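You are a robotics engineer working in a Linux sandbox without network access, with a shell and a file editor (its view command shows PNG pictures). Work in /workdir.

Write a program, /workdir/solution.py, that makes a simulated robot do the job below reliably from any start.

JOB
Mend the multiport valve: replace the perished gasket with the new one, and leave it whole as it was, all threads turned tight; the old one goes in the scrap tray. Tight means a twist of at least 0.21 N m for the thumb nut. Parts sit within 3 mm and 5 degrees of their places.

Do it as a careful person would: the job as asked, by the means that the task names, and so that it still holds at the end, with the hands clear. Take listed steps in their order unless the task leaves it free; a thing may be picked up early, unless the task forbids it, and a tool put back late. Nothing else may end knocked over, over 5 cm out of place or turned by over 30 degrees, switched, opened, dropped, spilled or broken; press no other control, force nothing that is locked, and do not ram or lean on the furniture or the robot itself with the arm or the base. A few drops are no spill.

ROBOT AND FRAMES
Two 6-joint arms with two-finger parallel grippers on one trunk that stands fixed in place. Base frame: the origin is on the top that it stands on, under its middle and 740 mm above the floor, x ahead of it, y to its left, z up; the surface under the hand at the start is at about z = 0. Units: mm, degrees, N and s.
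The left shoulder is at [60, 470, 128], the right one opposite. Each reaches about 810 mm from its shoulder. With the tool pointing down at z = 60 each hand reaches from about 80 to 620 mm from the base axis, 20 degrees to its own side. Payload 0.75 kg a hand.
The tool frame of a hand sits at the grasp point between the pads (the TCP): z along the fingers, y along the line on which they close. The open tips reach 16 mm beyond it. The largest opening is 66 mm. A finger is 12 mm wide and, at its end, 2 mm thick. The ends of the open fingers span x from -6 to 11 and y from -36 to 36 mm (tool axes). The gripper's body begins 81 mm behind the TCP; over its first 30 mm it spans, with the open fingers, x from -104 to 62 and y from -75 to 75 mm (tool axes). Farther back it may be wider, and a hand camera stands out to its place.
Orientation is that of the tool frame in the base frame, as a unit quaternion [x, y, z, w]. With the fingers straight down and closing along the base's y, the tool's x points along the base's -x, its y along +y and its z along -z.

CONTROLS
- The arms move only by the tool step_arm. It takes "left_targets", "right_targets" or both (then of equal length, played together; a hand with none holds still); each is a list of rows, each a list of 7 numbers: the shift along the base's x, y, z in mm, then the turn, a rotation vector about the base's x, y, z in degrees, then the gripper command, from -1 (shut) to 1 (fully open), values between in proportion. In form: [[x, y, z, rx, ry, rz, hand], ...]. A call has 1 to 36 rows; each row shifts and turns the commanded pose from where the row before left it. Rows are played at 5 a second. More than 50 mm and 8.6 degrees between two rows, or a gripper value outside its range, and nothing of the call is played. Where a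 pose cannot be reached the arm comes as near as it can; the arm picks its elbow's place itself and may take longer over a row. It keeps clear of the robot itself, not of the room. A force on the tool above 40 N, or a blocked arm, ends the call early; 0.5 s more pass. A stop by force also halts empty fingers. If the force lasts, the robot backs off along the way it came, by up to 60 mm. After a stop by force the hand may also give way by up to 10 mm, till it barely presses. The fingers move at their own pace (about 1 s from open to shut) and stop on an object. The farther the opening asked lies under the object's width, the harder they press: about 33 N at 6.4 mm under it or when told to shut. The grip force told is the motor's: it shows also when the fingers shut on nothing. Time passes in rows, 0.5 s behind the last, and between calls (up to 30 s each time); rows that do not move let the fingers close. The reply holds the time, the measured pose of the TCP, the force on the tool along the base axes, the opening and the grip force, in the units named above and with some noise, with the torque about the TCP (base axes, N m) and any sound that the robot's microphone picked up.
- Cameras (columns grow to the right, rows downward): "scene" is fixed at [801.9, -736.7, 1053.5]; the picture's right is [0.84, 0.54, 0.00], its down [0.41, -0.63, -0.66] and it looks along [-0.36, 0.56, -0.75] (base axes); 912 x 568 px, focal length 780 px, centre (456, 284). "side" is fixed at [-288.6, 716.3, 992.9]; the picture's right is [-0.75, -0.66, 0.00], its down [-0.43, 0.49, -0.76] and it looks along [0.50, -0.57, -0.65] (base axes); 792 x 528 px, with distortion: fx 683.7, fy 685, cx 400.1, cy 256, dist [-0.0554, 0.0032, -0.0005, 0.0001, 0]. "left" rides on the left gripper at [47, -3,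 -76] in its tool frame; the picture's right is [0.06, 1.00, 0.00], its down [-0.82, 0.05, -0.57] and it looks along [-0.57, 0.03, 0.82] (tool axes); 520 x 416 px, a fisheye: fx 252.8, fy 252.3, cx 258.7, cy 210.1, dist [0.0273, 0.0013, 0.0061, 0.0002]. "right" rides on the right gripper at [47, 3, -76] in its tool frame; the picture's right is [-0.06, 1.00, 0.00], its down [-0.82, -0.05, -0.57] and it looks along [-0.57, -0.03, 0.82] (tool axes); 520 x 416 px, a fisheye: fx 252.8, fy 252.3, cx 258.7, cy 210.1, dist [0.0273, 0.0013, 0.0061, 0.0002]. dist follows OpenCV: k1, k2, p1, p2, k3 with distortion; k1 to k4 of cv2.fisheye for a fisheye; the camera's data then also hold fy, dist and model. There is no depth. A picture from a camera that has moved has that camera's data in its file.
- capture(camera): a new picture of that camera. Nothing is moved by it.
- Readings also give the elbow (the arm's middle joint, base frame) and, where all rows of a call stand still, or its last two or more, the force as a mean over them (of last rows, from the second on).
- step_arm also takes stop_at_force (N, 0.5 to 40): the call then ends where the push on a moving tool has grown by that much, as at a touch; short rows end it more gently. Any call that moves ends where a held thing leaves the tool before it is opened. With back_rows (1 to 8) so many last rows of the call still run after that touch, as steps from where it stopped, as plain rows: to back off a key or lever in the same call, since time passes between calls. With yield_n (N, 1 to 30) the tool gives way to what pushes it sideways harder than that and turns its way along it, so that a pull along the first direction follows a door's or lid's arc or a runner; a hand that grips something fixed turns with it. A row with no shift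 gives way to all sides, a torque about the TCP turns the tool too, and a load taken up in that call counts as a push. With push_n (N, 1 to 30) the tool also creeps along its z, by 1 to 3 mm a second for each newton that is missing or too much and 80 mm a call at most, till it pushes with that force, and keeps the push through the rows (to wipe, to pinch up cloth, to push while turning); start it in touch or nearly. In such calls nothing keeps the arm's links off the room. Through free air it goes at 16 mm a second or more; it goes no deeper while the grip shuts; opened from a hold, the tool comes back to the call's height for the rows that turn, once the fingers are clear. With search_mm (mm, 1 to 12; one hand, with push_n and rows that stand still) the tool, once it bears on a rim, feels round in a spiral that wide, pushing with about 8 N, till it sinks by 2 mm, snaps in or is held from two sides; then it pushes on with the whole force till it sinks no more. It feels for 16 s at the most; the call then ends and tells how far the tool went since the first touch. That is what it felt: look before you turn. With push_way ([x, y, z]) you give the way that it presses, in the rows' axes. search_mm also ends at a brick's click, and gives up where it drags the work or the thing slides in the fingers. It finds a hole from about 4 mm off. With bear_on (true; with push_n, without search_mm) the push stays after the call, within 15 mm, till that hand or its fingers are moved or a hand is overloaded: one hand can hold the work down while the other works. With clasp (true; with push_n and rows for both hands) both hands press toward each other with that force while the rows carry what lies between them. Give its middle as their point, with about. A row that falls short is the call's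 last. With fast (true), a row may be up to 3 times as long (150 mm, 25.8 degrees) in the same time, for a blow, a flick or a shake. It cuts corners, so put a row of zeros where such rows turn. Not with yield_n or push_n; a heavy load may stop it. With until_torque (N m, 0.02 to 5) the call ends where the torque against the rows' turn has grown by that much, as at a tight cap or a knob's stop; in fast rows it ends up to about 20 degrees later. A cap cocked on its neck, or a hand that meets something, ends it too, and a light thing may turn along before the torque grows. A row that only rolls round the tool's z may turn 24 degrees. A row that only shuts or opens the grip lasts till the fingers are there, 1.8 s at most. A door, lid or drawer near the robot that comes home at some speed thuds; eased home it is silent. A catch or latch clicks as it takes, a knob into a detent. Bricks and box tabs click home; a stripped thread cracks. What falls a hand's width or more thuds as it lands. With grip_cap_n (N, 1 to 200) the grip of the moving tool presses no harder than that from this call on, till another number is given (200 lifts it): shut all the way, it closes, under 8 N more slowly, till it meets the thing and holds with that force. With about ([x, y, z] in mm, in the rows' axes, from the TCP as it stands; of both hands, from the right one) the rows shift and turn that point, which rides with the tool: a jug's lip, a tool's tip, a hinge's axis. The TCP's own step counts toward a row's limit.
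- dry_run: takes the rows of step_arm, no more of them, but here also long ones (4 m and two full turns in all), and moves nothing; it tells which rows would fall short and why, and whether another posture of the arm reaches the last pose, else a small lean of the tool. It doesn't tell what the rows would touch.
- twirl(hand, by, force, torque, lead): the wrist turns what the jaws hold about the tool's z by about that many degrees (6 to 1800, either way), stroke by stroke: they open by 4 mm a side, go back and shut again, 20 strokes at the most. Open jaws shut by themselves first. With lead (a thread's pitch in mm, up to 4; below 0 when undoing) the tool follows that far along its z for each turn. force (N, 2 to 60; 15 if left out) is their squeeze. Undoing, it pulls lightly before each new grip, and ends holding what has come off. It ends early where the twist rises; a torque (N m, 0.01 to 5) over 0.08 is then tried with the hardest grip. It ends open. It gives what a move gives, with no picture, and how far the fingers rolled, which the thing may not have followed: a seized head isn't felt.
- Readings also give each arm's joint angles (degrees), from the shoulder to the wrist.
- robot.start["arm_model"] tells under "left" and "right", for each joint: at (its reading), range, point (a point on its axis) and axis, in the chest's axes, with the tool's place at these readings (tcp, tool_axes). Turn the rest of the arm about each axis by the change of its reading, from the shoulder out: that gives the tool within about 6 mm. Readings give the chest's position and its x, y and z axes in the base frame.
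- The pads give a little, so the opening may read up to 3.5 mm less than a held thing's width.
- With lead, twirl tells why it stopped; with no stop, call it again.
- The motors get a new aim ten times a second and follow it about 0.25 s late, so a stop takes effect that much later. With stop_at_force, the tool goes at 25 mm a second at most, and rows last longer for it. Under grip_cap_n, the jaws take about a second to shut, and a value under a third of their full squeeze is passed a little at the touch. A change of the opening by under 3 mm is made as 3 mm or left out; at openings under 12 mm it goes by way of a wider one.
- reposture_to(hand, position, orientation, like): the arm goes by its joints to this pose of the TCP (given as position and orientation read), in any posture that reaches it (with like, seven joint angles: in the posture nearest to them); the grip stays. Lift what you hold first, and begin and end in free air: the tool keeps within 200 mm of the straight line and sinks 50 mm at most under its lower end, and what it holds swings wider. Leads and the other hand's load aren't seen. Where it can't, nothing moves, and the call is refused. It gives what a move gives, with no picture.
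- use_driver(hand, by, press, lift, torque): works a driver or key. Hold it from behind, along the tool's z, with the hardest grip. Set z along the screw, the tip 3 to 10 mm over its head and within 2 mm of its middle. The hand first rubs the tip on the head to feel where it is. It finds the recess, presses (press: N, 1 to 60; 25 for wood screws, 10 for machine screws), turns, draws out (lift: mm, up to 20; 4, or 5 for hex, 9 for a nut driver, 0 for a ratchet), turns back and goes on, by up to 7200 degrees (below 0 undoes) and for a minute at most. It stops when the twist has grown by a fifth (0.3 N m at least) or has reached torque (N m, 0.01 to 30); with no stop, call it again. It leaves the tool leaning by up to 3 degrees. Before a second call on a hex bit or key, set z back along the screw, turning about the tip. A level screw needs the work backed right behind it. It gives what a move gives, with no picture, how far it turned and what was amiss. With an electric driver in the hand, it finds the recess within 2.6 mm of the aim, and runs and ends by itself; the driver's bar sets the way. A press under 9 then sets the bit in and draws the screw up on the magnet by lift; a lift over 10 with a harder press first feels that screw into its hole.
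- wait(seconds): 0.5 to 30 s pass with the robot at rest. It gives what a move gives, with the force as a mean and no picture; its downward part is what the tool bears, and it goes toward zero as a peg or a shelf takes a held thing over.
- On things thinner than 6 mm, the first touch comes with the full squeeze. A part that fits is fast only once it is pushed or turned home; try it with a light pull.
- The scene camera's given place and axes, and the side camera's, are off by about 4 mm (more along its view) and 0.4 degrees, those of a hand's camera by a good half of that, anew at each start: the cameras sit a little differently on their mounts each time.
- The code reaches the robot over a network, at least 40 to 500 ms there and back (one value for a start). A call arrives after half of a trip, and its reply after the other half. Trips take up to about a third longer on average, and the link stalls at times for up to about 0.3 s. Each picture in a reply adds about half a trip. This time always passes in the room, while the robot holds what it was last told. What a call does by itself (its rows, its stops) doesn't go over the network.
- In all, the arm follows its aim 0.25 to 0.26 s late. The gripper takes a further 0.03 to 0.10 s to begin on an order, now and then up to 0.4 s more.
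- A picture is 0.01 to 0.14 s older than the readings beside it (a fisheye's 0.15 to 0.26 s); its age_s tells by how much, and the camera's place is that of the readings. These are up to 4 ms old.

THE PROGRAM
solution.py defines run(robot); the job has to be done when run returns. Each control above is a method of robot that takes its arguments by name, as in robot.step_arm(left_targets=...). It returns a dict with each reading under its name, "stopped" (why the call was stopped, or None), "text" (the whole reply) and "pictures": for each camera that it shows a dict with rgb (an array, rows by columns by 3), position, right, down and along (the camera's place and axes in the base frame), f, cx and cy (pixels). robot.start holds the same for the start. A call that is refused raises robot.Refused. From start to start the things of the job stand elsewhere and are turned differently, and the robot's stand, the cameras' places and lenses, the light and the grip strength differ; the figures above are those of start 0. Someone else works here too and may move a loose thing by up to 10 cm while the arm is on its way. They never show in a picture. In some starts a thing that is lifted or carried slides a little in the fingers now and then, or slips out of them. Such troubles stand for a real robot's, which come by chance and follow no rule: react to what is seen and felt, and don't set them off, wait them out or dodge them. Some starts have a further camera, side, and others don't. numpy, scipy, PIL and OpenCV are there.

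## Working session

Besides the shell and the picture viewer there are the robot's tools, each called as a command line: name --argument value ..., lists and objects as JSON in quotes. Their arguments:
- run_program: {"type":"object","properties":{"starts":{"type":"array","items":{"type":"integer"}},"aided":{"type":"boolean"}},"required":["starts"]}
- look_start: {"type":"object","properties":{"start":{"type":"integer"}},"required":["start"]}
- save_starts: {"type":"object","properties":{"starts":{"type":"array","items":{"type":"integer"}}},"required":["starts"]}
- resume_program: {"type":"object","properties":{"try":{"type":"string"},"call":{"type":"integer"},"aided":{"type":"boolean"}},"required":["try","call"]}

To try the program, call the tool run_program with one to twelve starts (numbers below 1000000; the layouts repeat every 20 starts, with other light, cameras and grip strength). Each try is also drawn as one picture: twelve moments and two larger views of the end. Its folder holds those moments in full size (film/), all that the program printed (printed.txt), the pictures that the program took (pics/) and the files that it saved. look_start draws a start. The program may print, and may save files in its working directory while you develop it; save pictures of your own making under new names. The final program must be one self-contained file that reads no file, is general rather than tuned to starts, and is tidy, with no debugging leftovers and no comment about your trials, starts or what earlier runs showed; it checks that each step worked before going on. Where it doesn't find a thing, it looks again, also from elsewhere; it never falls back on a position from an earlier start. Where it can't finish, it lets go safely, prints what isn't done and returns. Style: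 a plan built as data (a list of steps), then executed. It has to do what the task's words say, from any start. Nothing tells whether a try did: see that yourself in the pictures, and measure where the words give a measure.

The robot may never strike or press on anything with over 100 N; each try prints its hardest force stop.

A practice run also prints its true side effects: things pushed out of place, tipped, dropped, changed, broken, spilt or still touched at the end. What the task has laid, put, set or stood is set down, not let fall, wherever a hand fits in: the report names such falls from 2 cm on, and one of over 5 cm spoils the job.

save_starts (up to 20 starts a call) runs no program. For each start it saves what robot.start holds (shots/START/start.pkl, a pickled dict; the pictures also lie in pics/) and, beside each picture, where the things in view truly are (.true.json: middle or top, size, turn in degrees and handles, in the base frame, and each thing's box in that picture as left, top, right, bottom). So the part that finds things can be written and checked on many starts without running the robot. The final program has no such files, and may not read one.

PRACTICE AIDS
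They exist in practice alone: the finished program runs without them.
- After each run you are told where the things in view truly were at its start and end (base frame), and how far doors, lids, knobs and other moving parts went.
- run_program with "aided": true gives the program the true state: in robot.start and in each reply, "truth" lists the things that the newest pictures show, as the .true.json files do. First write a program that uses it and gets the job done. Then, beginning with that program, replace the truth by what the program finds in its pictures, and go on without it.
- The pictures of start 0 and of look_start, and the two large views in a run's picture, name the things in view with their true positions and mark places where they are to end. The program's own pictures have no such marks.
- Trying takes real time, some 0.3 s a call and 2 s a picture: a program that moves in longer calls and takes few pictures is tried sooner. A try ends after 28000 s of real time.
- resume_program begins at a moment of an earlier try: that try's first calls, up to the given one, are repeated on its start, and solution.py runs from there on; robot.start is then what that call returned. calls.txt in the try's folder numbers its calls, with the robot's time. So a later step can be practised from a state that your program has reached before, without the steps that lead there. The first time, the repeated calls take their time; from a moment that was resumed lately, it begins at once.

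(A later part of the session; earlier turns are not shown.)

```bash
cd /workdir; sed -n 1,420p solution.py
```

```text
"""Mend the multiport valve: take it apart, change the gasket, and put it together again.

The things are known as solid models, which are found by their colours and fitted to the edges in the hand
cameras' pictures. The valve's body is the landmark by which the arms' readings are corrected. PLAN, at the end,
lists the steps; each checks its result, and is tried again from the room as it then is.
"""
from dataclasses import dataclass, replace
from functools import cache, partial

import cv2
import numpy as np
from scipy.spatial.transform import Rotation


# ---------------------------------------------------------------- poses

def pose(p=(0, 0, 0), R=None):
    """A 4 x 4 pose from a place and a rotation matrix."""
    T = np.eye(4)
    T[:3, 3] = p
    if R is not None:
        T[:3, :3] = R
    return T


def turn(axis, degrees):
    return cv2.Rodrigues(np.radians(degrees) * np.eye(3)["xyz".index(axis)])[0]


def flat(x, y, z=0.0, yaw=0.0):
    """An upright pose."""
    return pose((x, y, z), turn("z", yaw))


def raised(T, height):
    return pose((0, 0, height)) @ T


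def inv(T):
    return pose(-T[:3, :3].T @ T[:3, 3], T[:3, :3].T)


def apply(T, points):
    return np.asarray(points, float) @ T[:3, :3].T + T[:3, 3]


def nudge(d):
    """The pose of a six-vector: a shift in mm and a rotation vector in degrees."""
    return pose(d[:3], cv2.Rodrigues(np.radians(np.asarray(d[3:6], float)))[0])


def twist(T):
    """The six-vector of a pose."""
    return np.r_[T[:3, 3], np.degrees(cv2.Rodrigues(T[:3, :3])[0][:, 0])]


def yaw_of(T):
    return float(np.degrees(np.arctan2(T[1, 0], T[0, 0])))


def tilt_of(T):
    return float(np.degrees(np.arccos(np.clip(T[2, 2], -1, 1))))


def wrap(angle, period=360.0):
    return (angle + period / 2) % period - period / 2


def polar(radius, degrees, z=0.0):
    return np.array([radius * np.cos(np.radians(degrees)), radius * np.sin(np.radians(degrees)), z])


def norm(v):
    return float(np.linalg.norm(v))


# ---------------------------------------------------------------- pictures

class View:
    """A picture and its camera; T is the camera's pose in the base frame."""

    def __init__(self, picture):
        self.rgb = picture["rgb"].astype(np.float32)
        self.height, self.width = self.rgb.shape[:2]
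        axes = np.array([picture["right"], picture["down"], picture["along"]], float).T
        self.T = pose(picture["position"], Rotation.from_matrix(axes).as_matrix())
        self.focal = np.array([picture["f"], picture.get("fy", picture["f"])], float)
        self.centre = np.array([picture["cx"], picture["cy"]], float) - 0.5
        self.fisheye = picture.get("model") == "fisheye"
        self.dist = np.array(picture.get("dist", np.zeros(5)), float)
        self.clear = np.ones((self.height, self.width), np.uint8)
        self.likeness, self.covariance = None, None

    def _bend(self, r):
        """The lens's factor at an angle (fisheye) or a tangent (other lenses)."""
        k, r2 = self.dist, r * r
        if self.fisheye:
            return 1 + r2 * (k[0] + r2 * (k[1] + r2 * (k[2] + r2 * k[3])))
        return 1 + r2 * (k[0] + r2 * (k[1] + r2 * k[4]))

    def pixels(self, q):
        """Pixels of points given in the camera's frame."""
        side = np.hypot(q[:, 0], q[:, 1]) + 1e-9
        r = np.arctan2(side, q[:, 2]) if self.fisheye else np.minimum(side / np.maximum(q[:, 2], 1e-6), 1.5)
        return self.centre + self.focal * q[:, :2] * (r * self._bend(r) / side)[:, None]

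    def rays(self, uv):
        """Unit rays through pixels, in the camera's frame."""
        xy = (np.asarray(uv, float) - self.centre) / self.focal
        seen = np.hypot(xy[:, 0], xy[:, 1]) + 1e-9
        r = seen
        for _ in range(6):
            r = seen / self._bend(r)
        angle = r if self.fisheye else np.arctan(r)
        return np.c_[xy * (np.sin(angle) / seen)[:, None], np.cos(angle)]

    def project(self, points):
        return self.pixels(apply(inv(self.T), np.atleast_2d(points)))

    def hide(self, points):
        """Leave out of account the part of the picture that these points span."""
        local = apply(inv(self.T), points)
        uv = self.pixels(local[local[:, 2] > 5])
        if len(uv):
            cv2.fillConvexPoly(self.clear, cv2.convexHull(np.round(uv).astype(np.int32)), 0)

    def colours(self, uv, image=None):
        uv = np.asarray(uv, np.float32)
        grid = uv.reshape(len(uv), -1, 2)
        image = self.rgb if image is None else image
        out = cv2.remap(image, grid, None, cv2.INTER_LINEAR, borderMode=cv2.BORDER_REPLICATE)
        return out.reshape(uv.shape[:-1] + image.shape[2:])

    def shows(self, uv):
        """Which pixels lie in the picture and are not hidden by the hand."""
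        u, v = np.round(uv[..., 0]).astype(int), np.round(uv[..., 1]).astype(int)
        inside = (u >= 2) & (u < self.width - 2) & (v >= 2) & (v < self.height - 2)
        return inside & (self.clear[np.clip(v, 0, self.height - 1), np.clip(u, 0, self.width - 1)] > 0)


# ---------------------------------------------------------------- solid models

PAINT = {"table": (140, 143, 145), "plate": (180, 180, 180), "beige": (178, 165, 138),
         "black": (54, 56, 58), "blue": (52, 98, 185), "red": (192, 46, 42), "brass": (185, 135, 35),
         "steel": (190, 190, 190), "card": (165, 118, 76), "white": (225, 222, 210),
         "worn": (136, 116, 84), "pit": (68, 61, 50), "paper": (182, 177, 168), "socket": (75, 20, 18),
         "maroon": (82, 33, 32)}
PAINTS = list(PAINT)
COLOURS = np.array(list(PAINT.values()), float)


def tube(paint, radius, z0, z1, at=(0, 0), bore=0.0, frame=np.eye(4), edges=True):
    """A cylinder, solid or bored, along the z of its frame."""
    return (True, frame @ pose((at[0], at[1], (z0 + z1) / 2)), (radius, bore, (z1 - z0) / 2), paint, edges)


def prism(paint, corners, z0, z1, frame=np.eye(4), edges=True):
    """An upright prism on a convex polygon, whose corners go round to the left."""
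    corners = np.array(corners, float)
    middle = corners.mean(0)
    return (False, frame @ pose((*middle, (z0 + z1) / 2)), (corners - middle, (z1 - z0) / 2), paint, edges)


def block(paint, xs, ys, zs, frame=np.eye(4), edges=True):
    return prism(paint, [(xs[0], ys[0]), (xs[1], ys[0]), (xs[1], ys[1]), (xs[0], ys[1])], *zs, frame, edges)


def cast(solids, eye, rays):
    """Distance, paint and normal of what each ray meets first; the table lies at z = 0."""
    count = len(rays)
    far = np.where(rays[:, 2] < -1e-3, -eye[2] / np.minimum(rays[:, 2], -1e-3), 1e5)
    paint = np.zeros(count, int)
    normal = np.tile([0.0, 0.0, 1.0], (count, 1))
    for round_, T, size, colour, _ in solids:
        to = T[:3, 3] - eye
        reach2 = size[-1] ** 2 + (size[0] ** 2 if round_ else (size[0] ** 2).sum(1).max())
        along = rays @ to
        near = np.flatnonzero(to @ to - along ** 2 <= reach2)
        if not len(near):
            continue
        o, d = -to @ T[:3, :3], rays[near] @ T[:3, :3]
        d = np.where(np.abs(d) < 1e-9, 1e-9, d)
        t, n = _hit_tube(o, d, *size) if round_ else _hit_prism(o, d, *size)
        first = (t > 0) & (t < far[near])
        near = near[first]
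        far[near], paint[near], normal[near] = t[first], PAINTS.index(colour), n[first] @ T[:3, :3].T
    return far, paint, normal


def _normals(corners):
    sides = (np.roll(corners, -1, 0) - corners)[:, ::-1] * [1, -1]
    return sides / np.linalg.norm(sides, axis=1)[:, None]


def _hit_prism(o, d, corners, half):
    sides = _normals(corners)
    faces = np.vstack([np.c_[sides, np.zeros(len(sides))], [0, 0, 1], [0, 0, -1]])
    rate = d @ faces.T + 1e-12
    t = (np.r_[(sides * corners).sum(1), half, half] - faces @ o) / rate
    enter, leave = np.where(rate < 0, t, -np.inf), np.where(rate > 0, t, np.inf)
    return np.where(enter.max(1) <= leave.min(1), enter.max(1), np.inf), faces[enter.argmax(1)]


def _hit_tube(o, d, radius, bore, half):
    t = (-np.sign(d[:, 2]) * half - o[2]) / d[:, 2]
    r = np.hypot(*(o[:2] + t[:, None] * d[:, :2]).T)
    t = np.where((r <= radius) & (r >= bore), t, np.inf)
    n = -np.sign(d) * [0, 0, 1]
    a, b = (d[:, :2] ** 2).sum(1), d[:, :2] @ o[:2]
    for wall, side in ((radius, -1), (bore, 1)):
        if wall > 0:
            disc = b * b - a * (o[:2] @ o[:2] - wall ** 2)
            tw = (-b + side * np.sqrt(np.maximum(disc, 0))) / a
            p = o + tw[:, None] * d
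            hit = (disc > 0) & (np.abs(p[:, 2]) <= half) & (tw > 0) & (tw < t)
            t = np.where(hit, tw, t)
            n[hit] = -side * p[hit] * [1, 1, 0] / wall
    return t, n


def outline(solids, eye, step):
    """Points and tangents, about step mm apart, on the solids' edges as seen from eye."""
    points, tangents = [], []
    for round_, T, size, _, edges in solids:
        if not edges:
            continue
        p, t = [], []

        def line(a, b):
            n = max(1, int(norm(b - a) / step + 0.37))
            p.append(a + (b - a) * ((np.arange(n) + 0.5) / n)[:, None])
            t.append(np.tile((b - a) / norm(b - a), (n, 1)))

        if round_:
            radius, bore, half = size
            o = (eye - T[:3, 3]) @ T[:3, :3]
            for r in (radius, bore) if bore else (radius,):
                a = np.linspace(0, 2 * np.pi, max(8, int(2 * np.pi * r / step + 0.37)), endpoint=False)
                for z in (half, -half):
                    p.append(np.c_[r * np.cos(a), r * np.sin(a), np.full(len(a), z)])
                    t.append(np.c_[-np.sin(a), np.cos(a), np.zeros(len(a))])
            spread = np.degrees(np.arccos(min(1.0, radius / (norm(o[:2]) + 1e-9))))
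            for side in (-spread, spread):
                a = np.degrees(np.arctan2(o[1], o[0])) + side
                line(polar(radius, a, -half), polar(radius, a, half))
        else:
            corners, half = size
            for a, b in zip(corners, np.roll(corners, -1, 0)):
                line(np.r_[a, half], np.r_[b, half])
                if half > 0.2:
                    line(np.r_[a, -half], np.r_[b, -half])
                    line(np.r_[a, -half], np.r_[a, half])
        points.append(apply(T, np.vstack(p)))
        tangents.append(np.vstack(t) @ T[:3, :3].T)
    return np.vstack(points), np.vstack(tangents)


def distance(solids, points):
    """How far each point is from the nearest of the solids; below 0 inside."""
    nearest = np.full(len(points), np.inf)
    for round_, T, size, _, _ in solids:
        p = (points - T[:3, 3]) @ T[:3, :3]
        if round_:
            r = np.hypot(p[:, 0], p[:, 1])
            side = np.maximum(r - size[0], size[1] - r) if size[1] else r - size[0]
        else:
            sides = _normals(size[0])
            side = (p[:, :2] @ sides.T - (sides * size[0]).sum(1)).max(1)
        end = np.abs(p[:, 2]) - size[-1]
        nearest = np.minimum(nearest, np.where((side > 0) & (end > 0), np.hypot(side, end), np.maximum(side, end)))
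    return nearest


def shade(paint, normal):
    """The colour to expect of a surface: upright faces are darker than those that face up."""
    return COLOURS[paint] * (0.68 + 0.32 * normal[:, 2:3])


def placed(solids, T):
    return [(round_, T @ local, *rest) for round_, local, *rest in solids]


# ---------------------------------------------------------------- fitting models to pictures

OPPONENT = np.array([[1, 1, 1], [1, 0, -1], [1, -2, 1]]) * np.array([[1 / 3], [0.9], [0.5]])


def tone(rgb):
    """Log brightness and two log colour ratios; their steps don't depend on light or colour cast."""
    return np.log(np.maximum(rgb, 0) + 14.0) @ OPPONENT.T


class Thing:
    """A model at a pose. doubt: how far off the pose may be, along and about the axes of a pivot in its frame."""

    def __init__(self, solids, T, doubt=None, edges=True, pivot=np.eye(4)):
        self.solids, self.T, self.pivot = solids, T.copy(), pivot
        self.edges = edges and any(solid[4] for solid in solids)
        self.doubt = None if doubt is None else np.array(doubt, float)
        self.due, self.seen, self.support = 0.0, 0, 0.0  # edge points that should show, that do, and the share


class Edges:
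    """The model edges that a view should show, with the colours expected on their two sides."""

    def __init__(self, view, things, spacing=4.0):
        eye, to_camera = view.T[:3, 3], inv(view.T)
        world = [s for thing in things for s in placed(thing.solids, thing.T)]
        points, tangents, owner = [], [], []
        for k, thing in enumerate(things):
            if thing.edges:
                away = max(norm(thing.T[:3, 3] + thing.T[:3, :3] @ thing.solids[-1][1][:3, 3] - eye), 60.0)
                p, t = outline(placed(thing.solids, thing.T), eye, spacing * away / view.focal[0])
                points.append(p), tangents.append(t), owner.append(np.full(len(p), k))
        points, tangents, owner = np.vstack(points), np.vstack(tangents), np.concatenate(owner)
        q = apply(to_camera, points)
        uv = view.pixels(q)
        way = view.pixels(apply(to_camera, points + 0.05 * tangents)) - uv
        length = np.linalg.norm(way, axis=1)
        away = np.linalg.norm(q, axis=1)
        normal = way[:, ::-1] * [1, -1] / (length[:, None] + 1e-12)
        keep = (q[:, 2] > 5) & (length * away / view.focal[0] > 0.012)
        keep &= view.shows(uv + 3 * normal) & view.shows(uv - 3 * normal)
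        keep[keep] = cast(world, eye, (points[keep] - eye) / away[keep, None])[0] > away[keep] - 0.25
        index = np.flatnonzero(keep)
        sides = np.vstack([uv[index] + s * normal[index] for s in (-2.0, -0.4, 0.4, 2.0)])
        _, paint, facing = cast(world, eye, view.rays(sides) @ view.T[:3, :3].T)
        far_a, a, b, far_b = np.split(tone(shade(paint, facing)), 4)
        size = np.linalg.norm(b - a, axis=1)
        clean = np.linalg.norm(far_a - a, axis=1) + np.linalg.norm(far_b - b, axis=1) < 0.45 * size
        good = (size > 0.12) & clean
        index = index[good]
        self.points, self.uv, self.normal, self.owner = points[index], uv[index], normal[index], owner[index]
        self.step = (far_b - far_a)[good]

    def response(self, before, after):
        """From 0 to 1: how like the expected step the one from before to after is.

        Shadows change brightness, so that counts less where there is a change of hue to go by.
        """
        weights = np.ones_like(self.step)
        weights[:, 0] = np.hypot(1, np.linalg.norm(self.step[:, 1:], axis=1) / 0.25).clip(1, 2) ** -1
        step, d = self.step * weights, (after - before) * weights[:, None]
        size = np.linalg.norm(step, axis=1)[:, None]
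        along = np.einsum("nkc,nc->nk", d, step) / size
        across = np.sqrt(np.maximum((d * d).sum(2) - along ** 2, 0))
        return np.clip((along - 0.7 * across) / (0.5 * size + 0.04), 0, 1)

    def match(self, view, reach):
        """For each edge point, how far along its normal the picture's edge lies, and a weight."""
        offsets = np.arange(-reach - 3, reach + 3.01, 0.5)
        line = self.uv[:, None] + offsets[None, :, None] * self.normal[:, None]
        across = self.normal[:, None, ::-1] * [1, -1]
        rgb = sum(view.colours(line + k * across) for k in (-1.0, 0.0, 1.0)) / 3
        tones = tone(rgb)
        before, after = (tones[:, 1:-11] + tones[:, 2:-10]) / 2, (tones[:, 10:-2] + tones[:, 11:-1]) / 2
        like = self.response(before, after) * view.shows(line[:, 6:-6])
        change = rgb[:, 10:-2] - rgb[:, 2:-10]
        change /= np.linalg.norm(change, axis=2, keepdims=True) + 1e-6
        slopes = [((rgb[:, 7 + k:len(offsets) - 5 + k] - rgb[:, 5 + k:len(offsets) - 7 + k]) * change).sum(2)
                  for k in (-1, 0, 1)]
        peak = (slopes[1] >= slopes[0]) & (slopes[1] > slopes[2]) & (slopes[1] > 1.5)
        middle = offsets[6:-6]
        score = like * peak * (1 - 0.5 * (middle / (reach + 0.5)) ** 2) * slopes[1].clip(0) ** 0.25
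        rows, best = np.arange(len(score)), score.argmax(1)
        lo, mid, hi = (s[rows, best] for s in slopes)
        fine = 0.25 * (hi - lo) / np.maximum(2 * mid - lo - hi, 1e-6)
        weight = np.where(score[rows, best] > 0, like[rows, best] * np.clip(mid / 12, 0, 1), 0)
        return middle[best] + np.clip(fine, -0.5, 0.5), weight


def fit(view, things, doubt=None, reaches=(6, 4, 2.5, 2), pivot=np.eye(4), spacing=4.0):
    """Move the camera (by doubt, about pivot in its frame) and the doubtful things onto the picture's edges."""
    loose = [k for k, thing in enumerate(things) if thing.doubt is not None]
    doubts = np.concatenate([np.full(6, 1e-6) if doubt is None else np.array(doubt, float)]
                            + [things[k].doubt for k in loose]).clip(1e-6)
    home = [view.T @ pivot] + [things[k].T @ things[k].pivot for k in loose]
    x, back = np.zeros(len(doubts)), inv(pivot)
    for reach in reaches:
        edges = Edges(view, things, spacing)
        if len(edges.uv) < 8:
            return
        offset, weight = edges.match(view, reach)
        goal = (edges.uv * edges.normal).sum(1) + offset
        mine = [edges.owner == k for k in loose]
        local = [apply(inv(things[k].T @ things[k].pivot), edges.points[m]) for k, m in zip(loose, mine)]

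        def misfit(x):
            points = edges.points.copy()
            for j, m in enumerate(mine):
                points[m] = apply(home[j + 1] @ nudge(x[6 * j + 6:6 * j + 12]), local[j])
            uv = view.pixels(apply(inv(home[0] @ nudge(x[:6]) @ back), points))
            return (uv * edges.normal).sum(1) - goal

        r = misfit(x)
        J = np.zeros((len(r), len(x)))
        for i in np.flatnonzero(doubts > 1e-5):
            J[:, i] = (misfit(x + 0.01 * np.eye(len(x))[i]) - r) / 0.01
        dx = np.zeros(len(x))
        for scale in np.geomspace(reach, max(0.25 * reach, 0.6), 6):
            w = weight / (1 + ((r + J @ dx) / scale) ** 2) ** 2 / max(scale, 1.0) ** 2
            info = J.T @ (J * w[:, None]) + np.diag(doubts ** -2.0)
            dx = -np.linalg.solve(info, J.T @ (w * r) + x / doubts ** 2)
        x = x + dx
        view.T = home[0] @ nudge(x[:6]) @ back
        for j, k in enumerate(loose):
            things[k].T = home[j + 1] @ nudge(x[6 * j + 6:6 * j + 12]) @ inv(things[k].pivot)
    agree = (np.abs(r + J @ dx) < 1.0) & (weight > 0.15)
    contrast = np.minimum(np.linalg.norm(edges.step, axis=1) / 0.6, 1) ** 2
    view.covariance = np.linalg.inv(info)[:6, :6]
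    for k, thing in enumerate(things):
        mine = edges.owner == k
        thing.due, thing.seen = contrast[mine].sum(), int(agree[mine].sum())
        thing.support = contrast[mine & agree].sum() / max(thing.due, 1.0)


# ---------------------------------------------------------------- the hand in its own camera

FINGER_EDGES = np.array([[[9.8, -0.18, 16.45], [0.12, 0.08, 15.79]],
                         [[-2.74, -0.42, 11.48], [-22.38, -5.89, -42.95]],
```

```bash
cd /workdir; sed -n 420,860p solution.py
```

```text
                         [[-2.74, -0.42, 11.48], [-22.38, -5.89, -42.95]],
                         [[9.54, -4.4, 11.18], [17.03, -20.26, -25.8]]])
FINGER_SHAPE = np.array([[18.6, -23.6, -33.0], [9.2, -2.4, 16.6], [10.2, 0.1, 16.6], [-1.0, 0.2, 16.0],
                         [-26.0, -6.7, -53.0], [-22.0, -6.0, -80.0]])


def mount_of(side):
    """The hand camera's nominal pose in the tool frame."""
    s = 1 if side == "right" else -1
    axes = np.array([[-0.0602 * s, -0.8168, -0.5738], [0.9982, -0.0493 * s, -0.0346 * s], [0.0, -0.5748, 0.8183]])
    return pose((47.0, 2.85 * s, -75.6), Rotation.from_matrix(axes).as_matrix())


def hide_fingers(view, mount, gap):
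    """Mark the fingers, the hand and the dark rim of the lens as hiding the picture."""
    view.clear[:] = 0
    cv2.circle(view.clear, tuple(int(c) for c in view.centre), int(1.1 * view.focal[0]), 1, -1)
    view.clear[385:] = 0
    t = np.linspace(0, 1, 8)[:, None, None]
    shape = (FINGER_SHAPE[:-1] * (1 - t) + FINGER_SHAPE[1:] * t).transpose(1, 0, 2).reshape(-1, 3)
    for side, rim in ((1, -50), (-1, view.width + 50)):
        uv = view.pixels(apply(inv(mount), (shape - [0, gap / 2, 0]) * [1, side, 1]))
        corners = [[uv[-1, 0], 500], [rim, 500], [rim, uv[0, 1] - 6]]
        polygon = np.round(np.vstack([uv, corners])).astype(np.int32)
        cv2.fillPoly(view.clear, [polygon], 0)
        cv2.polylines(view.clear, [polygon], True, 0, 3)


def finger_edges(view, gap, mount):
    """Points on the fingers' edges in the camera's frame, and the edges' outward normals in the picture."""
    t = np.linspace(0.1, 0.9, 16)[:, None, None]
    line = (FINGER_EDGES[:, 0] * (1 - t) + FINGER_EDGES[:, 1] * t).reshape(-1, 3) - [0, gap / 2, 0]
    ahead = line + 0.002 * np.tile(FINGER_EDGES[:, 1] - FINGER_EDGES[:, 0], (16, 1))
    points, ahead = (apply(inv(mount), np.vstack([p, p * [1, -1, 1]])) for p in (line, ahead))
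    way = view.pixels(ahead) - view.pixels(points)
    outward = np.r_[np.tile([1, 1, -1], 16), np.tile([-1, -1, 1], 16)]
    return points, way[:, ::-1] * [1, -1] * (outward / np.linalg.norm(way, axis=1))[:, None]


def fit_mount(shots, mount):
    """The hand camera's true pose in the tool frame, and the share of the fingers' edges that bear it out.

    Shots are pairs of a view and the fingers' gap in it. A search over all likely shifts comes before the fine fit.
    """
    shifts, score = np.reshape(np.meshgrid(*[np.arange(-8, 8.1, 0.8)] * 3), (3, -1)).T, 0.0
    for view, gap in shots:
        points, normal = finger_edges(view, gap, mount)
        uv = view.pixels((points - shifts[:, None]).reshape(-1, 3)).reshape(len(shifts), -1, 2)
        light = np.log(view.rgb.mean(2) + 15)
        step = view.colours(uv + 2 * normal, light) - view.colours(uv - 2 * normal, light)
        score += np.clip(step, -0.05, 0.15).mean(1)
    doubt, x = np.array([2.5, 2.5, 2.5, 0.1, 0.1, 0.15]), np.r_[shifts[score.argmax()], 0, 0, 0]
    for reach in (4, 3, 2):
        rows, offsets = [], np.arange(-reach - 3, reach + 3.01, 0.5)
        for view, gap in shots:
            points, normal = finger_edges(view, gap, mount @ nudge(x))
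            uv = view.pixels(points)
            grey = view.colours(uv[:, None] + offsets[None, :, None] * normal[:, None]).mean(2)
            slope, inner, outer = grey[:, 2:] - grey[:, :-2], grey[:, :-12], grey[:, 12:]
            k, best = np.arange(len(uv)), (slope[:, 5:-5] / (inner + 15) ** 1.5).argmax(1)
            lo, mid, hi = (slope[k, best + j] for j in (4, 5, 6))
            miss = -offsets[6:-6][best] - np.clip(0.25 * (hi - lo) / np.maximum(2 * mid - lo - hi, 1e-6), -0.5, 0.5)
            J = [((view.pixels(apply(inv(nudge(0.01 * e)), points)) - uv) * normal).sum(1) / 0.01 for e in np.eye(6)]
            rows.append(np.c_[np.array(J).T, miss][(outer[k, best] > 1.15 * inner[k, best]) & (mid > 3)])
        rows, dx = np.vstack(rows), np.zeros(6)
        J, miss = rows[:, :6], rows[:, 6]
        for scale in np.geomspace(reach, max(0.15 * reach, 0.4), 8):
            w = 1 / (1 + ((miss + J @ dx) / scale) ** 2) ** 2 / max(scale, 0.7) ** 2
            dx = -np.linalg.solve(J.T @ (J * w[:, None]) + np.diag(doubt ** -2), J.T @ (w * miss) + x / doubt ** 2)
        x = x + dx
    return mount @ nudge(x), (np.abs(miss + J @ dx) < 0.7).sum() / (96 * len(shots))


# ---------------------------------------------------------------- the things of the job
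# Each model has its origin on its axis, at its underside; the arrows and the lever point along -x.

STUDS = [polar(84, angle) for angle in (0, 115, -115)]
SPOKES = [flat(0, 0, 0, 72 * k) for k in range(5)]
EARS = [flat(0, 0, 0, angle) for angle in (0, 115, -115)]
PORTS = [flat(0, 0, 34, angle) @ pose(R=turn("y", 90)) for angle in (0, 90, -90)]


def arrow(tip, base, half_width, z):
    return prism("red", [(-tip, 0), (-base, -half_width), (-base, half_width)], z, z + 0.1)


def wheel(paint):
    return ([tube(paint, 52.0, 0, 8, bore=46.4)] + [block(paint, (12, 47), (-2.6, 2.6), (0, 8), f) for f in SPOKES]
            + [tube(paint, 12.9, 0, 8, bore=7.0)])


BODY = ([block("plate", (-84.7, 84.7), (-84.7, 84.7), (0, 4.2)), tube("beige", 59, 4.2, 67.5, bore=45.2)]
        + [tube("beige", 21.5, 50, 98.7, bore=17, frame=f) for f in PORTS]
        + [tube("black", 25.2, 85.7, 97.8, bore=21, frame=f) for f in PORTS]
        + [tube("beige", 11.0, 65.7, 75, (84, 0), frame=f) for f in EARS]
        + [block("beige", (55, 84), (-10.9, 10.9), (65.7, 75), f) for f in EARS]
        + [tube("steel", 2.3, 75, 93, (84, 0), frame=f) for f in EARS]
        + [tube("beige", 63.8, 67.5, 75, bore=52.8)])
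CHAMBERS = ([tube("pit", 45.1, 20, 68, bore=44.9, edges=False), tube("pit", 45, 20, 30, edges=False),
             tube("beige", 52.8, 68, 69, bore=45), arrow(62.5, 54.6, 4.8, 75)]
            + [block("beige", (10, 46), (-3.5, 3.5), (68.7, 69), f) for f in SPOKES]
            + [block("pit", (10, 45), (-3.5, 3.5), (30, 68.7), f, edges=False) for f in SPOKES]
            + [tube("pit", 13.1, 30, 68.7, edges=False), tube("beige", 13.1, 68.7, 69), tube("steel", 5.5, 69, 81.4)])
COVER = ([tube("black", 10.9, 0, 5.6, (84, 0), 4.0, f) for f in EARS]
         + [block("black", (55, 78.5), (-8.8, 8.8), (0, 5.6), f) for f in EARS]
         + [tube("black", 62.9, 0, 5.6, bore=54), tube("black", 57.4, 5.6, 28, bore=54),
            tube("black", 57.4, 28, 32, bore=9.6), tube("black", 19.5, 32, 49.6, bore=9.6)])
LABELS = [block("white", (near, far), (-half, half), (32, 32.1), flat(0, 0, 0, angle))
          for angle, near, far, half in ((0, 36, 46, 18), (90, 36, 45, 18), (180, 37, 47, 21), (270, 35, 44, 27))]
ROTOR = [tube("white", 50.2, 0, 7.8), arrow(45, 21.5, 10.9, 7.8), arrow(5.6, -3.9, 4.2, 66),
         tube("white", 8.9, 7.8, 66)]
NUT = [tube("brass", 9.0, 0, 3.3), tube("brass", 5.9, 3.3, 31.3), tube("blue", 14.3, 31.3, 46)]
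LEVER = [block("red", (-65.1, 0), (-7.7, 7.7), (7, 17.5)), tube("red", 14.95, 0.8, 18.7), tube("socket", 9.5, 0.7, 0.8)]
LEVER_SIDE = [block("red", (-65.1, 0), (-6.7, 6.7), (5, 19)), tube("red", 14.95, 0, 20), tube("socket", 9.5, -0.1, 0)]
CARD = [tube("card", 62, 0, 3, edges=False)]
TRAY = ([block("red", (far - 2.5, far), (-half, half), (4, 32), flat(0, 0, 0, 45 * k))
         for k, (far, half) in enumerate([(78.5, 71.5), (106.0, 5.0)] * 4)]
        + [block("red", (-75, 75), (-75, 75), (-6, 4), edges=False)])
LEAFLET = [block("paper", (-96, 96), (-210, 210), (0, 2)),
           block("paper", (0, 3), (-210, 210), (0, 304), pose((-96, 0, 2), turn("y", 30)))]
ROBOT = ([tube("black", 55, 0, 90, edges=False), tube("black", 30, 90, 700, edges=False)]
         + [tube("black", 105, 0, 100, (60, y), edges=False) for y in (470, -470)])


UPRIGHT, LYING, ROLLING, TIPPING, UPENDED = (pose((0, 0, z), turn("y", tilt)) for z, tilt in
                                             ((0, 0), (9.2, 81.5), (14.3, 90), (32.4, 115), (46, 180)))  # of a nut
COVER_UPENDED = pose((0, 0, 49.6), turn("y", 180))
LEVER_FLAT, LEVER_UPENDED, LEVER_HANGING = (pose((0, 0, z), turn("y", tilt)) for z, tilt in
                                            ((-0.3, -3.5), (18.7, 180), (64, -70)))
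LEVER_SIDEWAYS, LEVER_TIPPING = ({side: pose((0, 0, z), turn("y", -6.4) @ turn("x", side * roll)) for side in (1, -1)}
                                 for z, roll in ((15, 90), (9.5, 42)))


@dataclass(eq=False)
class Kind:
    """A kind of thing: how it looks, how the hand takes it and how it goes into its seat."""
    solids: list
    paints: tuple = ()        # the colours by which it is found
    period: float = 360.0     # the turn after which it looks the same; 0 if it is round
    sketch: list = None       # a plainer model to find it by
    rests: tuple = (UPRIGHT,)   # the ways in which it can lie on the table, the proper one first
    stages: tuple = (UPRIGHT,)  # the ways in which it is put down to be taken anew, the best first
    packing: list = None      # what it comes on, 12 mm over the table
    grips: list = ()          # where the middle of the pads goes, with the heading of the hand
    pad: float = 0.0          # how far ahead of the TCP that middle is
    width: float = 0.0        # the fingers' gap when they hold it
    opening: float = 0.0      # the fingers' gap round it
    mouths: tuple = ()        # the heights over its seat at which it enters something
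    lift: float = 40.0        # how far it is lifted to come clear of its seat
    hang: float = 0.0         # how much higher it is carried, if it is gripped off its middle and may swing down
    lean: float = 56.5        # how far from the vertical the hand may lean with it
    fallen: list = ()         # the kinds as which it is handled when it has fallen over and lies as in their last stage

    def __post_init__(self):
        self.shell = outline([(*solid[:4], True) for solid in self.solids], np.array([0, 0, 2e4]), 9.0)[0]
        self.size = float(np.linalg.norm(self.shell, axis=1).max())

    def at(self, T):
        return next((kind for kind in self.fallen if kind.stages[-1][2, :3] @ T[2, :3] > 0.7), self)

    def rests_at(self, T):
        """Whether a thing that has the pose T lies as it would on a level top."""
        return any(norm(T[2, :3] - rest[2, :3]) < 0.03 for rest in self.rests)

    def middle(self, T):
        """The base's axes at the middle of a thing that has the pose T, in the thing's frame."""
        return pose((0, 0, self.shell[:, 2].mean()), T[:3, :3].T)


def all_round(height):
    return [flat(0, 0, height, heading) for heading in range(0, 360, 15)]


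def gasket(paint, packing=None):
    return Kind(wheel(paint), (paint,), 72.0, packing=packing, pad=13.5, width=4.2, opening=18.0,
                grips=[f @ flat(25, 0, 6, heading) for f in SPOKES for heading in (0, 180)], mouths=(14, 6), hang=58.0)


SEATS = {"lever": flat(0, 0, 129), "cover": flat(0, 0, 75), "rotor": flat(0, 0, 77),
         "old gasket": flat(0, 0, 69), "new gasket": flat(0, 0, 69),
         **{f"nut {k + 1}": flat(*stud[:2], 81) for k, stud in enumerate(STUDS)}}
THREAD = 6.0  # the height, and the number of turns, between a nut that rests on its stud and a tight one
NUTS = [name for name in SEATS if name.startswith("nut")]
KINDS = {
    "lever": Kind(LEVER, ("red",), rests=(LEVER_FLAT, LEVER_UPENDED, *LEVER_SIDEWAYS.values()), stages=(LEVER_FLAT,),
                  grips=[flat(0, 0, 12.5, a + b) for a in (0, 180) for b in (0, 20, -20)], pad=7.5, width=28.9,
                  opening=46.0, mouths=(14,), hang=48.0),
    "cover": Kind(COVER, ("black",), sketch=COVER + LABELS, rests=(UPRIGHT, COVER_UPENDED), grips=all_round(42),
                  pad=9, width=39.4, opening=56.0, mouths=(42, 18), lift=85.0),
    "rotor": Kind(ROTOR, ("white", "red"), grips=all_round(58), pad=8, width=17.0, opening=36.0, mouths=(6,)),
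    "old gasket": gasket("worn"),
    "new gasket": gasket("black", CARD),
    **dict.fromkeys(NUTS, Kind(NUT, ("blue", "brass"), 0.0, grips=all_round(39), pad=6.5, width=27.3, opening=42.0,
                               mouths=(6,), rests=(UPRIGHT, LYING, ROLLING, UPENDED),
                               stages=(UPRIGHT, LYING, TIPPING, UPENDED))),
    "card": Kind(CARD),
    "tray": Kind(TRAY, ("red",), 90.0, [block("red", (-80, 80), (-80, 80), (0, 18))]),
    "leaflet": Kind(LEAFLET),
    "robot": Kind(ROBOT),
    "body": Kind(BODY + CHAMBERS),
}
VALVE = Kind(BODY + [s for name in ["cover", *NUTS, "lever"] for s in placed(KINDS[name].solids, SEATS[name])],
             ("blue", "red", "black"))
KINDS["cover"].fallen = [
    replace(KINDS["cover"], stages=(COVER_UPENDED,), pad=11, width=21.5, opening=36.0, lift=40.0, hang=110.0, lean=82.0,
            grips=[f @ flat(84, 0, 3.5, heading) for f in EARS for heading in (0, 180)])]
KINDS["lever"].fallen = [
    replace(KINDS["lever"], stages=(LEVER_HANGING, LEVER_UPENDED), pad=10.5, lean=82.0,
            grips=[flat(0, 0, 9.5, heading) for heading in (0, 180)]),
    *(replace(KINDS["lever"], solids=LEVER_SIDE, stages=(LEVER_TIPPING[side], LEVER_SIDEWAYS[side]),
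              grips=[pose((-28, 0, 12), turn("x", -90 * side) @ turn("z", heading)) for heading in (0, 180)],
              pad=12, width=13.5, opening=25.0)
      for side in (1, -1))]


# ---------------------------------------------------------------- finding things by their colours

BENCH = np.array([[-40.0, 720.0], [-600.0, 600.0]])
HINT = 0.17  # the least score of a guess that is worth following up
RIVALS = ("table", "black", "blue", "red", "card")  # the paints that every other is told from
AKIN = {"worn": "beige", "red": "maroon"}           # and those that one alone is told from


def grid(bounds, cell, z=0.0):
    x, y = np.meshgrid(*(np.arange(lo, hi, cell) for lo, hi in bounds))
    return np.stack([x, y, np.full_like(x, z)], -1)


def likeness(view):
    """For each pixel, how likely each paint is, once the table has been made grey."""
    if view.likeness is None:
        uv = view.project(grid(BENCH, 8.0).reshape(-1, 3))
        seen = view.colours(uv[view.shows(uv)])
        tones = tone(seen)
        grey = seen[(np.abs(tones[:, 1:]).max(1) < 0.3) & (tones[:, 0] > 4.3)]
        gain = COLOURS[0] / np.median(grey, 0) if len(grey) > 20 else 1.0
        tones = tone(cv2.GaussianBlur(view.rgb, (0, 0), 0.7) * gain).astype(np.float32)
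        odds = {}
        for name, paint in zip(PAINTS, tone(COLOURS) * [1, 0.85, 0.85] - [0.04, 0, 0]):
            spread = np.r_[0.22, np.full(2, 0.04 + 0.28 * norm(paint[1:]))]
            odds[name] = np.exp(-0.5 * (((tones - paint) / spread).astype(np.float32) ** 2).sum(2))
        rivals = sum(odds[name] for name in RIVALS) + 0.01
        view.likeness = {name: odd / (rivals + odd * (name not in RIVALS) + odds.get(AKIN.get(name), 0))
                         for name, odd in odds.items()}
    return view.likeness


def plan_view(view, image, points, unseen):
    """What a picture-sized map holds at a grid of points."""
    local = apply(inv(view.T), points.reshape(-1, 3))
    uv = view.pixels(local).reshape(*points.shape[:2], 2)
    ahead = local[:, 2].reshape(points.shape[:2]) > 5
    return np.where(view.shows(uv) & ahead, view.colours(uv, image), unseen).astype(np.float32)


def stencils(solids, paints):
    """A model from above: the size of a cell, and for each telling paint and level a stencil that sums to zero."""
    eye = np.array([0, 0, 2e4])
    corners = outline(solids, eye, 10.0)[0]
    radius, height = np.hypot(*corners[:, :2].T).max(), corners[:, 2].max()
    cell, margin = max(2.0, radius / 32), 6 + 0.1 * radius
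    half = int((radius + margin) / cell + 1) * cell
    cells = grid([(-half, half + 1)] * 2, cell)
    rays = cells.reshape(-1, 3) - eye
    rays /= np.linalg.norm(rays, axis=1)[:, None]
    far, paint, _ = cast(solids, eye, rays)
    z, paint = (eye[2] + far * rays[:, 2]).reshape(cells.shape[:2]), paint.reshape(cells.shape[:2])
    level, found = np.round(z / max(10.0, height / 6)), []
    around = cv2.getStructuringElement(cv2.MORPH_ELLIPSE, (2 * int(margin / cell) + 1,) * 2)
    paints = [name for name in paints if (paint == PAINTS.index(name)).any()]
    for name in paints:
        mine = paint == PAINTS.index(name)
        parts = [mine & (level == k) for k in np.unique(level[mine])]
        parts = [part for part in parts if part.sum() > 0.1 * mine.sum()]
        for part in parts:
            beside = (cv2.dilate(part.astype(np.uint8), around) > 0) & ~mine
            stencil = part / part.sum() - beside / max(beside.sum(), 1)
            share = part.sum() / sum(p.sum() for p in parts) / len(paints)
            found.append((name, z[part].mean(), (share * stencil).astype(np.float32)))
    return cell, found


def candidates(view, solids, paints, turns, bounds, count=3):
    """The upright poses, best first, at which a model's colours show in a view, with their scores."""
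    cell, parts = stencils(solids, paints)
    size = len(parts[0][2])
    bounds = np.array(bounds) + np.array([-0.5, 0.5]) * size * cell
    maps = [plan_view(view, likeness(view)[name], grid(bounds, cell, z), 0.2) for name, z, _ in parts]
    best, yaws = np.zeros_like(maps[0]), np.zeros_like(maps[0])
    for yaw in turns:
        M = cv2.getRotationMatrix2D(((size - 1) / 2,) * 2, -yaw, 1.0)
        score = sum(cv2.filter2D(image, -1, cv2.warpAffine(stencil, M, (size, size)))
                    for image, (_, _, stencil) in zip(maps, parts))
        yaws[score > best] = yaw
        best = np.maximum(best, score)
    rim, found = size // 2, []
    best[:rim], best[-rim:], best[:, :rim], best[:, -rim:] = 0, 0, 0, 0
    for _ in range(count):
        _, score, _, (i, j) = cv2.minMaxLoc(best)
        found.append((flat(*(bounds[:, 0] + [i * cell, j * cell]), 0, yaws[j, i]), score))
        cv2.circle(best, (i, j), size // 4, 0, -1)
    return found


def guesses(view, kind, bounds, level=0.0, count=3):
    """The poses, with their scores, at which a thing of this kind may lie on a level."""
    found = []
    for rest in kind.rests:
        period, lying = kind.period if abs(rest[2, 2]) > 0.999 else 360, raised(rest, level)
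        solids, turns = placed(kind.sketch or kind.at(rest).solids, lying), np.arange(0, period or 1, 430 / kind.size)
        found += [(T @ lying, score) for T, score in candidates(view, solids, kind.paints, turns, bounds, count)]
    return [guess for guess in found if guess[1] > 0.08]


def best_first(guessed):
    return sorted(guessed, key=lambda guess: -guess[1])


@cache
def marks(kind):
    """Points on a thing that should show a paint, and points beside them that should not, with their weights."""
    cell, parts = stencils(kind.sketch or kind.solids, kind.paints)
    found = []
    for name, z, stencil in parts:
        half = len(stencil) // 2 * cell
        points = grid([(-half, half + 1)] * 2, cell, z)
        for side in (stencil > 0, stencil < 0):
            chosen = np.random.default_rng(0).permutation(points[side])[:60]
            found += [(name, chosen, stencil[side].sum())] if len(chosen) else []
    return found


def painted(view, kind, places, turns):
    """How well a thing's colours show at each of many places and rotation matrices."""
    maps, turns = likeness(view), turns.transpose(0, 2, 1)
    return sum(weight * plan_view(view, maps[name], points @ turns + places[:, None], 0.2).mean(1)
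               for name, points, weight in marks(kind))


def tilted(view, kind, T, count=4000):
    """The poses near a guess, tilted and raised as on something else, at which a thing's colours show best."""
    random, middle = np.random.default_rng(0), kind.middle(T)[:3, 3]
    ray = view.T[:3, 3] - apply(T, middle)
    places = apply(T, middle) + random.uniform(0, 40, (count, 1)) * ray / ray[2]
    turns = Rotation.from_euler("z", random.uniform(0, 360, (count, 1)))
    for spread in (1.0, 0.45, 0.3, 0.2, 0.12, 0.08):
        places = places + random.normal(0, 10 * spread, (count, 3))
        turns = Rotation.from_rotvec(random.normal(0, 20 * spread, (count, 3)), degrees=True) * turns
        scores = painted(view, kind, places - turns.apply(middle), turns.as_matrix())
        best = np.repeat(scores.argsort()[::-1][:count // 25], 25)
        places, turns, scores = places[best], turns[best], scores[best]
    found = []
    for place, R, score in zip(places[::25], turns.as_matrix()[::25], scores[::25]):
        T = pose(place - R @ middle, R)
        if all(norm(twist(inv(T) @ other)) > 14 for other, _ in found):
            found.append((T, score))
    return found[:4]


def overlap(view, kind, T, others):
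    """Of the pixels round a thing that show its paints or should, the share that does both; rims count little."""
    uv = view.project(apply(T, kind.shell))
    cells = grid(np.c_[uv.min(0) - 6, uv.max(0) + 6], max(1.0, np.ptp(uv, axis=0).max() / 60))
    uv = cells[..., :2].reshape(-1, 2)
    eye, rays = view.T[:3, 3], view.rays(uv) @ view.T[:3, :3].T
    far, paint, _ = cast(placed(kind.sketch or kind.at(T).solids, T), eye, rays)
    hidden = cast([solid for other in others for solid in placed(other.solids, other.T)], eye, rays)[0] < far - 2
    both = either = 0.0
    for name in kind.paints:
        due, shown = (paint == PAINTS.index(name)).astype(np.float32), view.colours(uv, likeness(view)[name])
        rim = cv2.morphologyEx(due.reshape(cells.shape[:2]), cv2.MORPH_GRADIENT, None).ravel()
        weight = view.shows(uv) * ~hidden * (1 - 0.75 * rim)
        both, either = both + weight @ (due * shown), either + weight @ np.maximum(due, shown)
    return both / max(either, 1.0)


def turn_by_labels(view, T):
    """How much farther than at the pose T the cover is turned, going by its white labels."""
    ring = np.array([polar(radius, angle, 32.05) for radius in range(34, 50, 2) for angle in range(360)])
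    uv, labels = view.project(apply(T, ring)), (distance(LABELS, ring) < 0).reshape(-1, 360)
    shown, light = view.shows(uv), tone(view.colours(uv))[:, 0]
    light = shown * (light - light @ shown / max(shown.sum(), 1))
    return max(sorted(range(-40, 41), key=abs), key=lambda angle: np.roll(labels, angle, 1).ravel() @ light)


def find(view, kind, guessed, others=(), least=0.5):
    """Of the guesses, the thing whose edges a view shows best, with at least this share of them; or None."""
    found = []
    for T in (T for T, score in guessed if score > HINT):
        height = apply(T, kind.shell)[:, 2].min()
        if not kind.rests_at(T):
            doubt = [7, 7, 12, 10, 10, 8]
        else:
            doubt = [7, 7, 2, 1, 1, 6] if height < 20 else [7, 7, 5, 5, 5, 6]
        thing = Thing(kind.at(T).solids, T, doubt, pivot=kind.middle(T))
        packing = [Thing(kind.packing, flat(*T[:2, 3]), None, False)] if kind.packing and 6 < height < 20 else []
        fit(view, [thing, *others, *packing], None, (10, 6, 4, 2.5, 2))
        enough = max(20, 0.4 * kind.size * view.focal[0] / norm(T[:3, 3] - view.T[:3, 3]))
        if thing.seen >= enough and thing.support > least:
            merit = thing.support + 0.3 * np.log(thing.seen) + 3 * overlap(view, kind, thing.T, others)
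            found.append((merit + 0.2 * kind.rests_at(T), thing))
    return max(found, key=lambda pair: pair[0])[1] if found else None


class Floor:
    """Which parts of the table the pictures have shown bare, and which like paper."""
    CELL = 5.0
    BOUNDS = np.array([[-100.0, 900.0], [-700.0, 700.0]])

    def __init__(self):
        self.points = grid(self.BOUNDS, self.CELL)
        self.bare, self.paper = np.zeros((2, *self.points.shape[:2]), np.float32)

    def add(self, view):
        maps = likeness(view)
        self.bare = np.maximum(self.bare, plan_view(view, maps["table"] * (1 - maps["paper"]), self.points, 0))
        self.paper = np.maximum(self.paper, plan_view(view, maps["paper"], self.points, 0))

    def at(self, image, points):
        i, j = np.round((points[..., :2] - self.BOUNDS[:, 0]) / self.CELL).astype(int).T
        return image[np.clip(j, 0, image.shape[0] - 1), np.clip(i, 0, image.shape[1] - 1)].T

    def leaflet(self):
        """Where a sheet of the leaflet's width stands facing the robot, with bare table before and beside it."""
        image = cv2.GaussianBlur(self.paper * (1 - self.bare) - self.bare, (0, 0), 1.0)
        front, side = np.linspace(-195, 195, 14), np.linspace(-85, -35, 4)
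        rims = [np.array([(-96 + d, y, 0) for y in front] + [(x, s * (210 - d), 0) for x in side for s in (1, -1)])
                for d in (10, -14)]
        places, best = grid([(250, 760), (-300, 300)], self.CELL).reshape(-1, 1, 3), (0.0, None)
        for yaw in np.arange(-45, 46, 3.0):
            inner, outer = (self.at(image, places + rim @ turn("z", yaw).T).mean(1) for rim in rims)
            k = (inner - outer).argmax()
            best = max(best, (inner[k] - outer[k], flat(*places[k, 0], yaw)), key=lambda pair: pair[0])
        return best[1] if best[0] > 0.45 else None


# ---------------------------------------------------------------- arms

JOINTS = [0, 1, 3, 4, 5, 6]
PLAY = np.array([0.14, 0.74, 0.46, 0.14, 0.23, 0.19])  # degrees that friction lets each joint trail its command
SAG = np.array([0.0, 0.12, 0.08, 0.04, 0.0, 0.0])      # each joint's give, by its lever under the hand's weight
```

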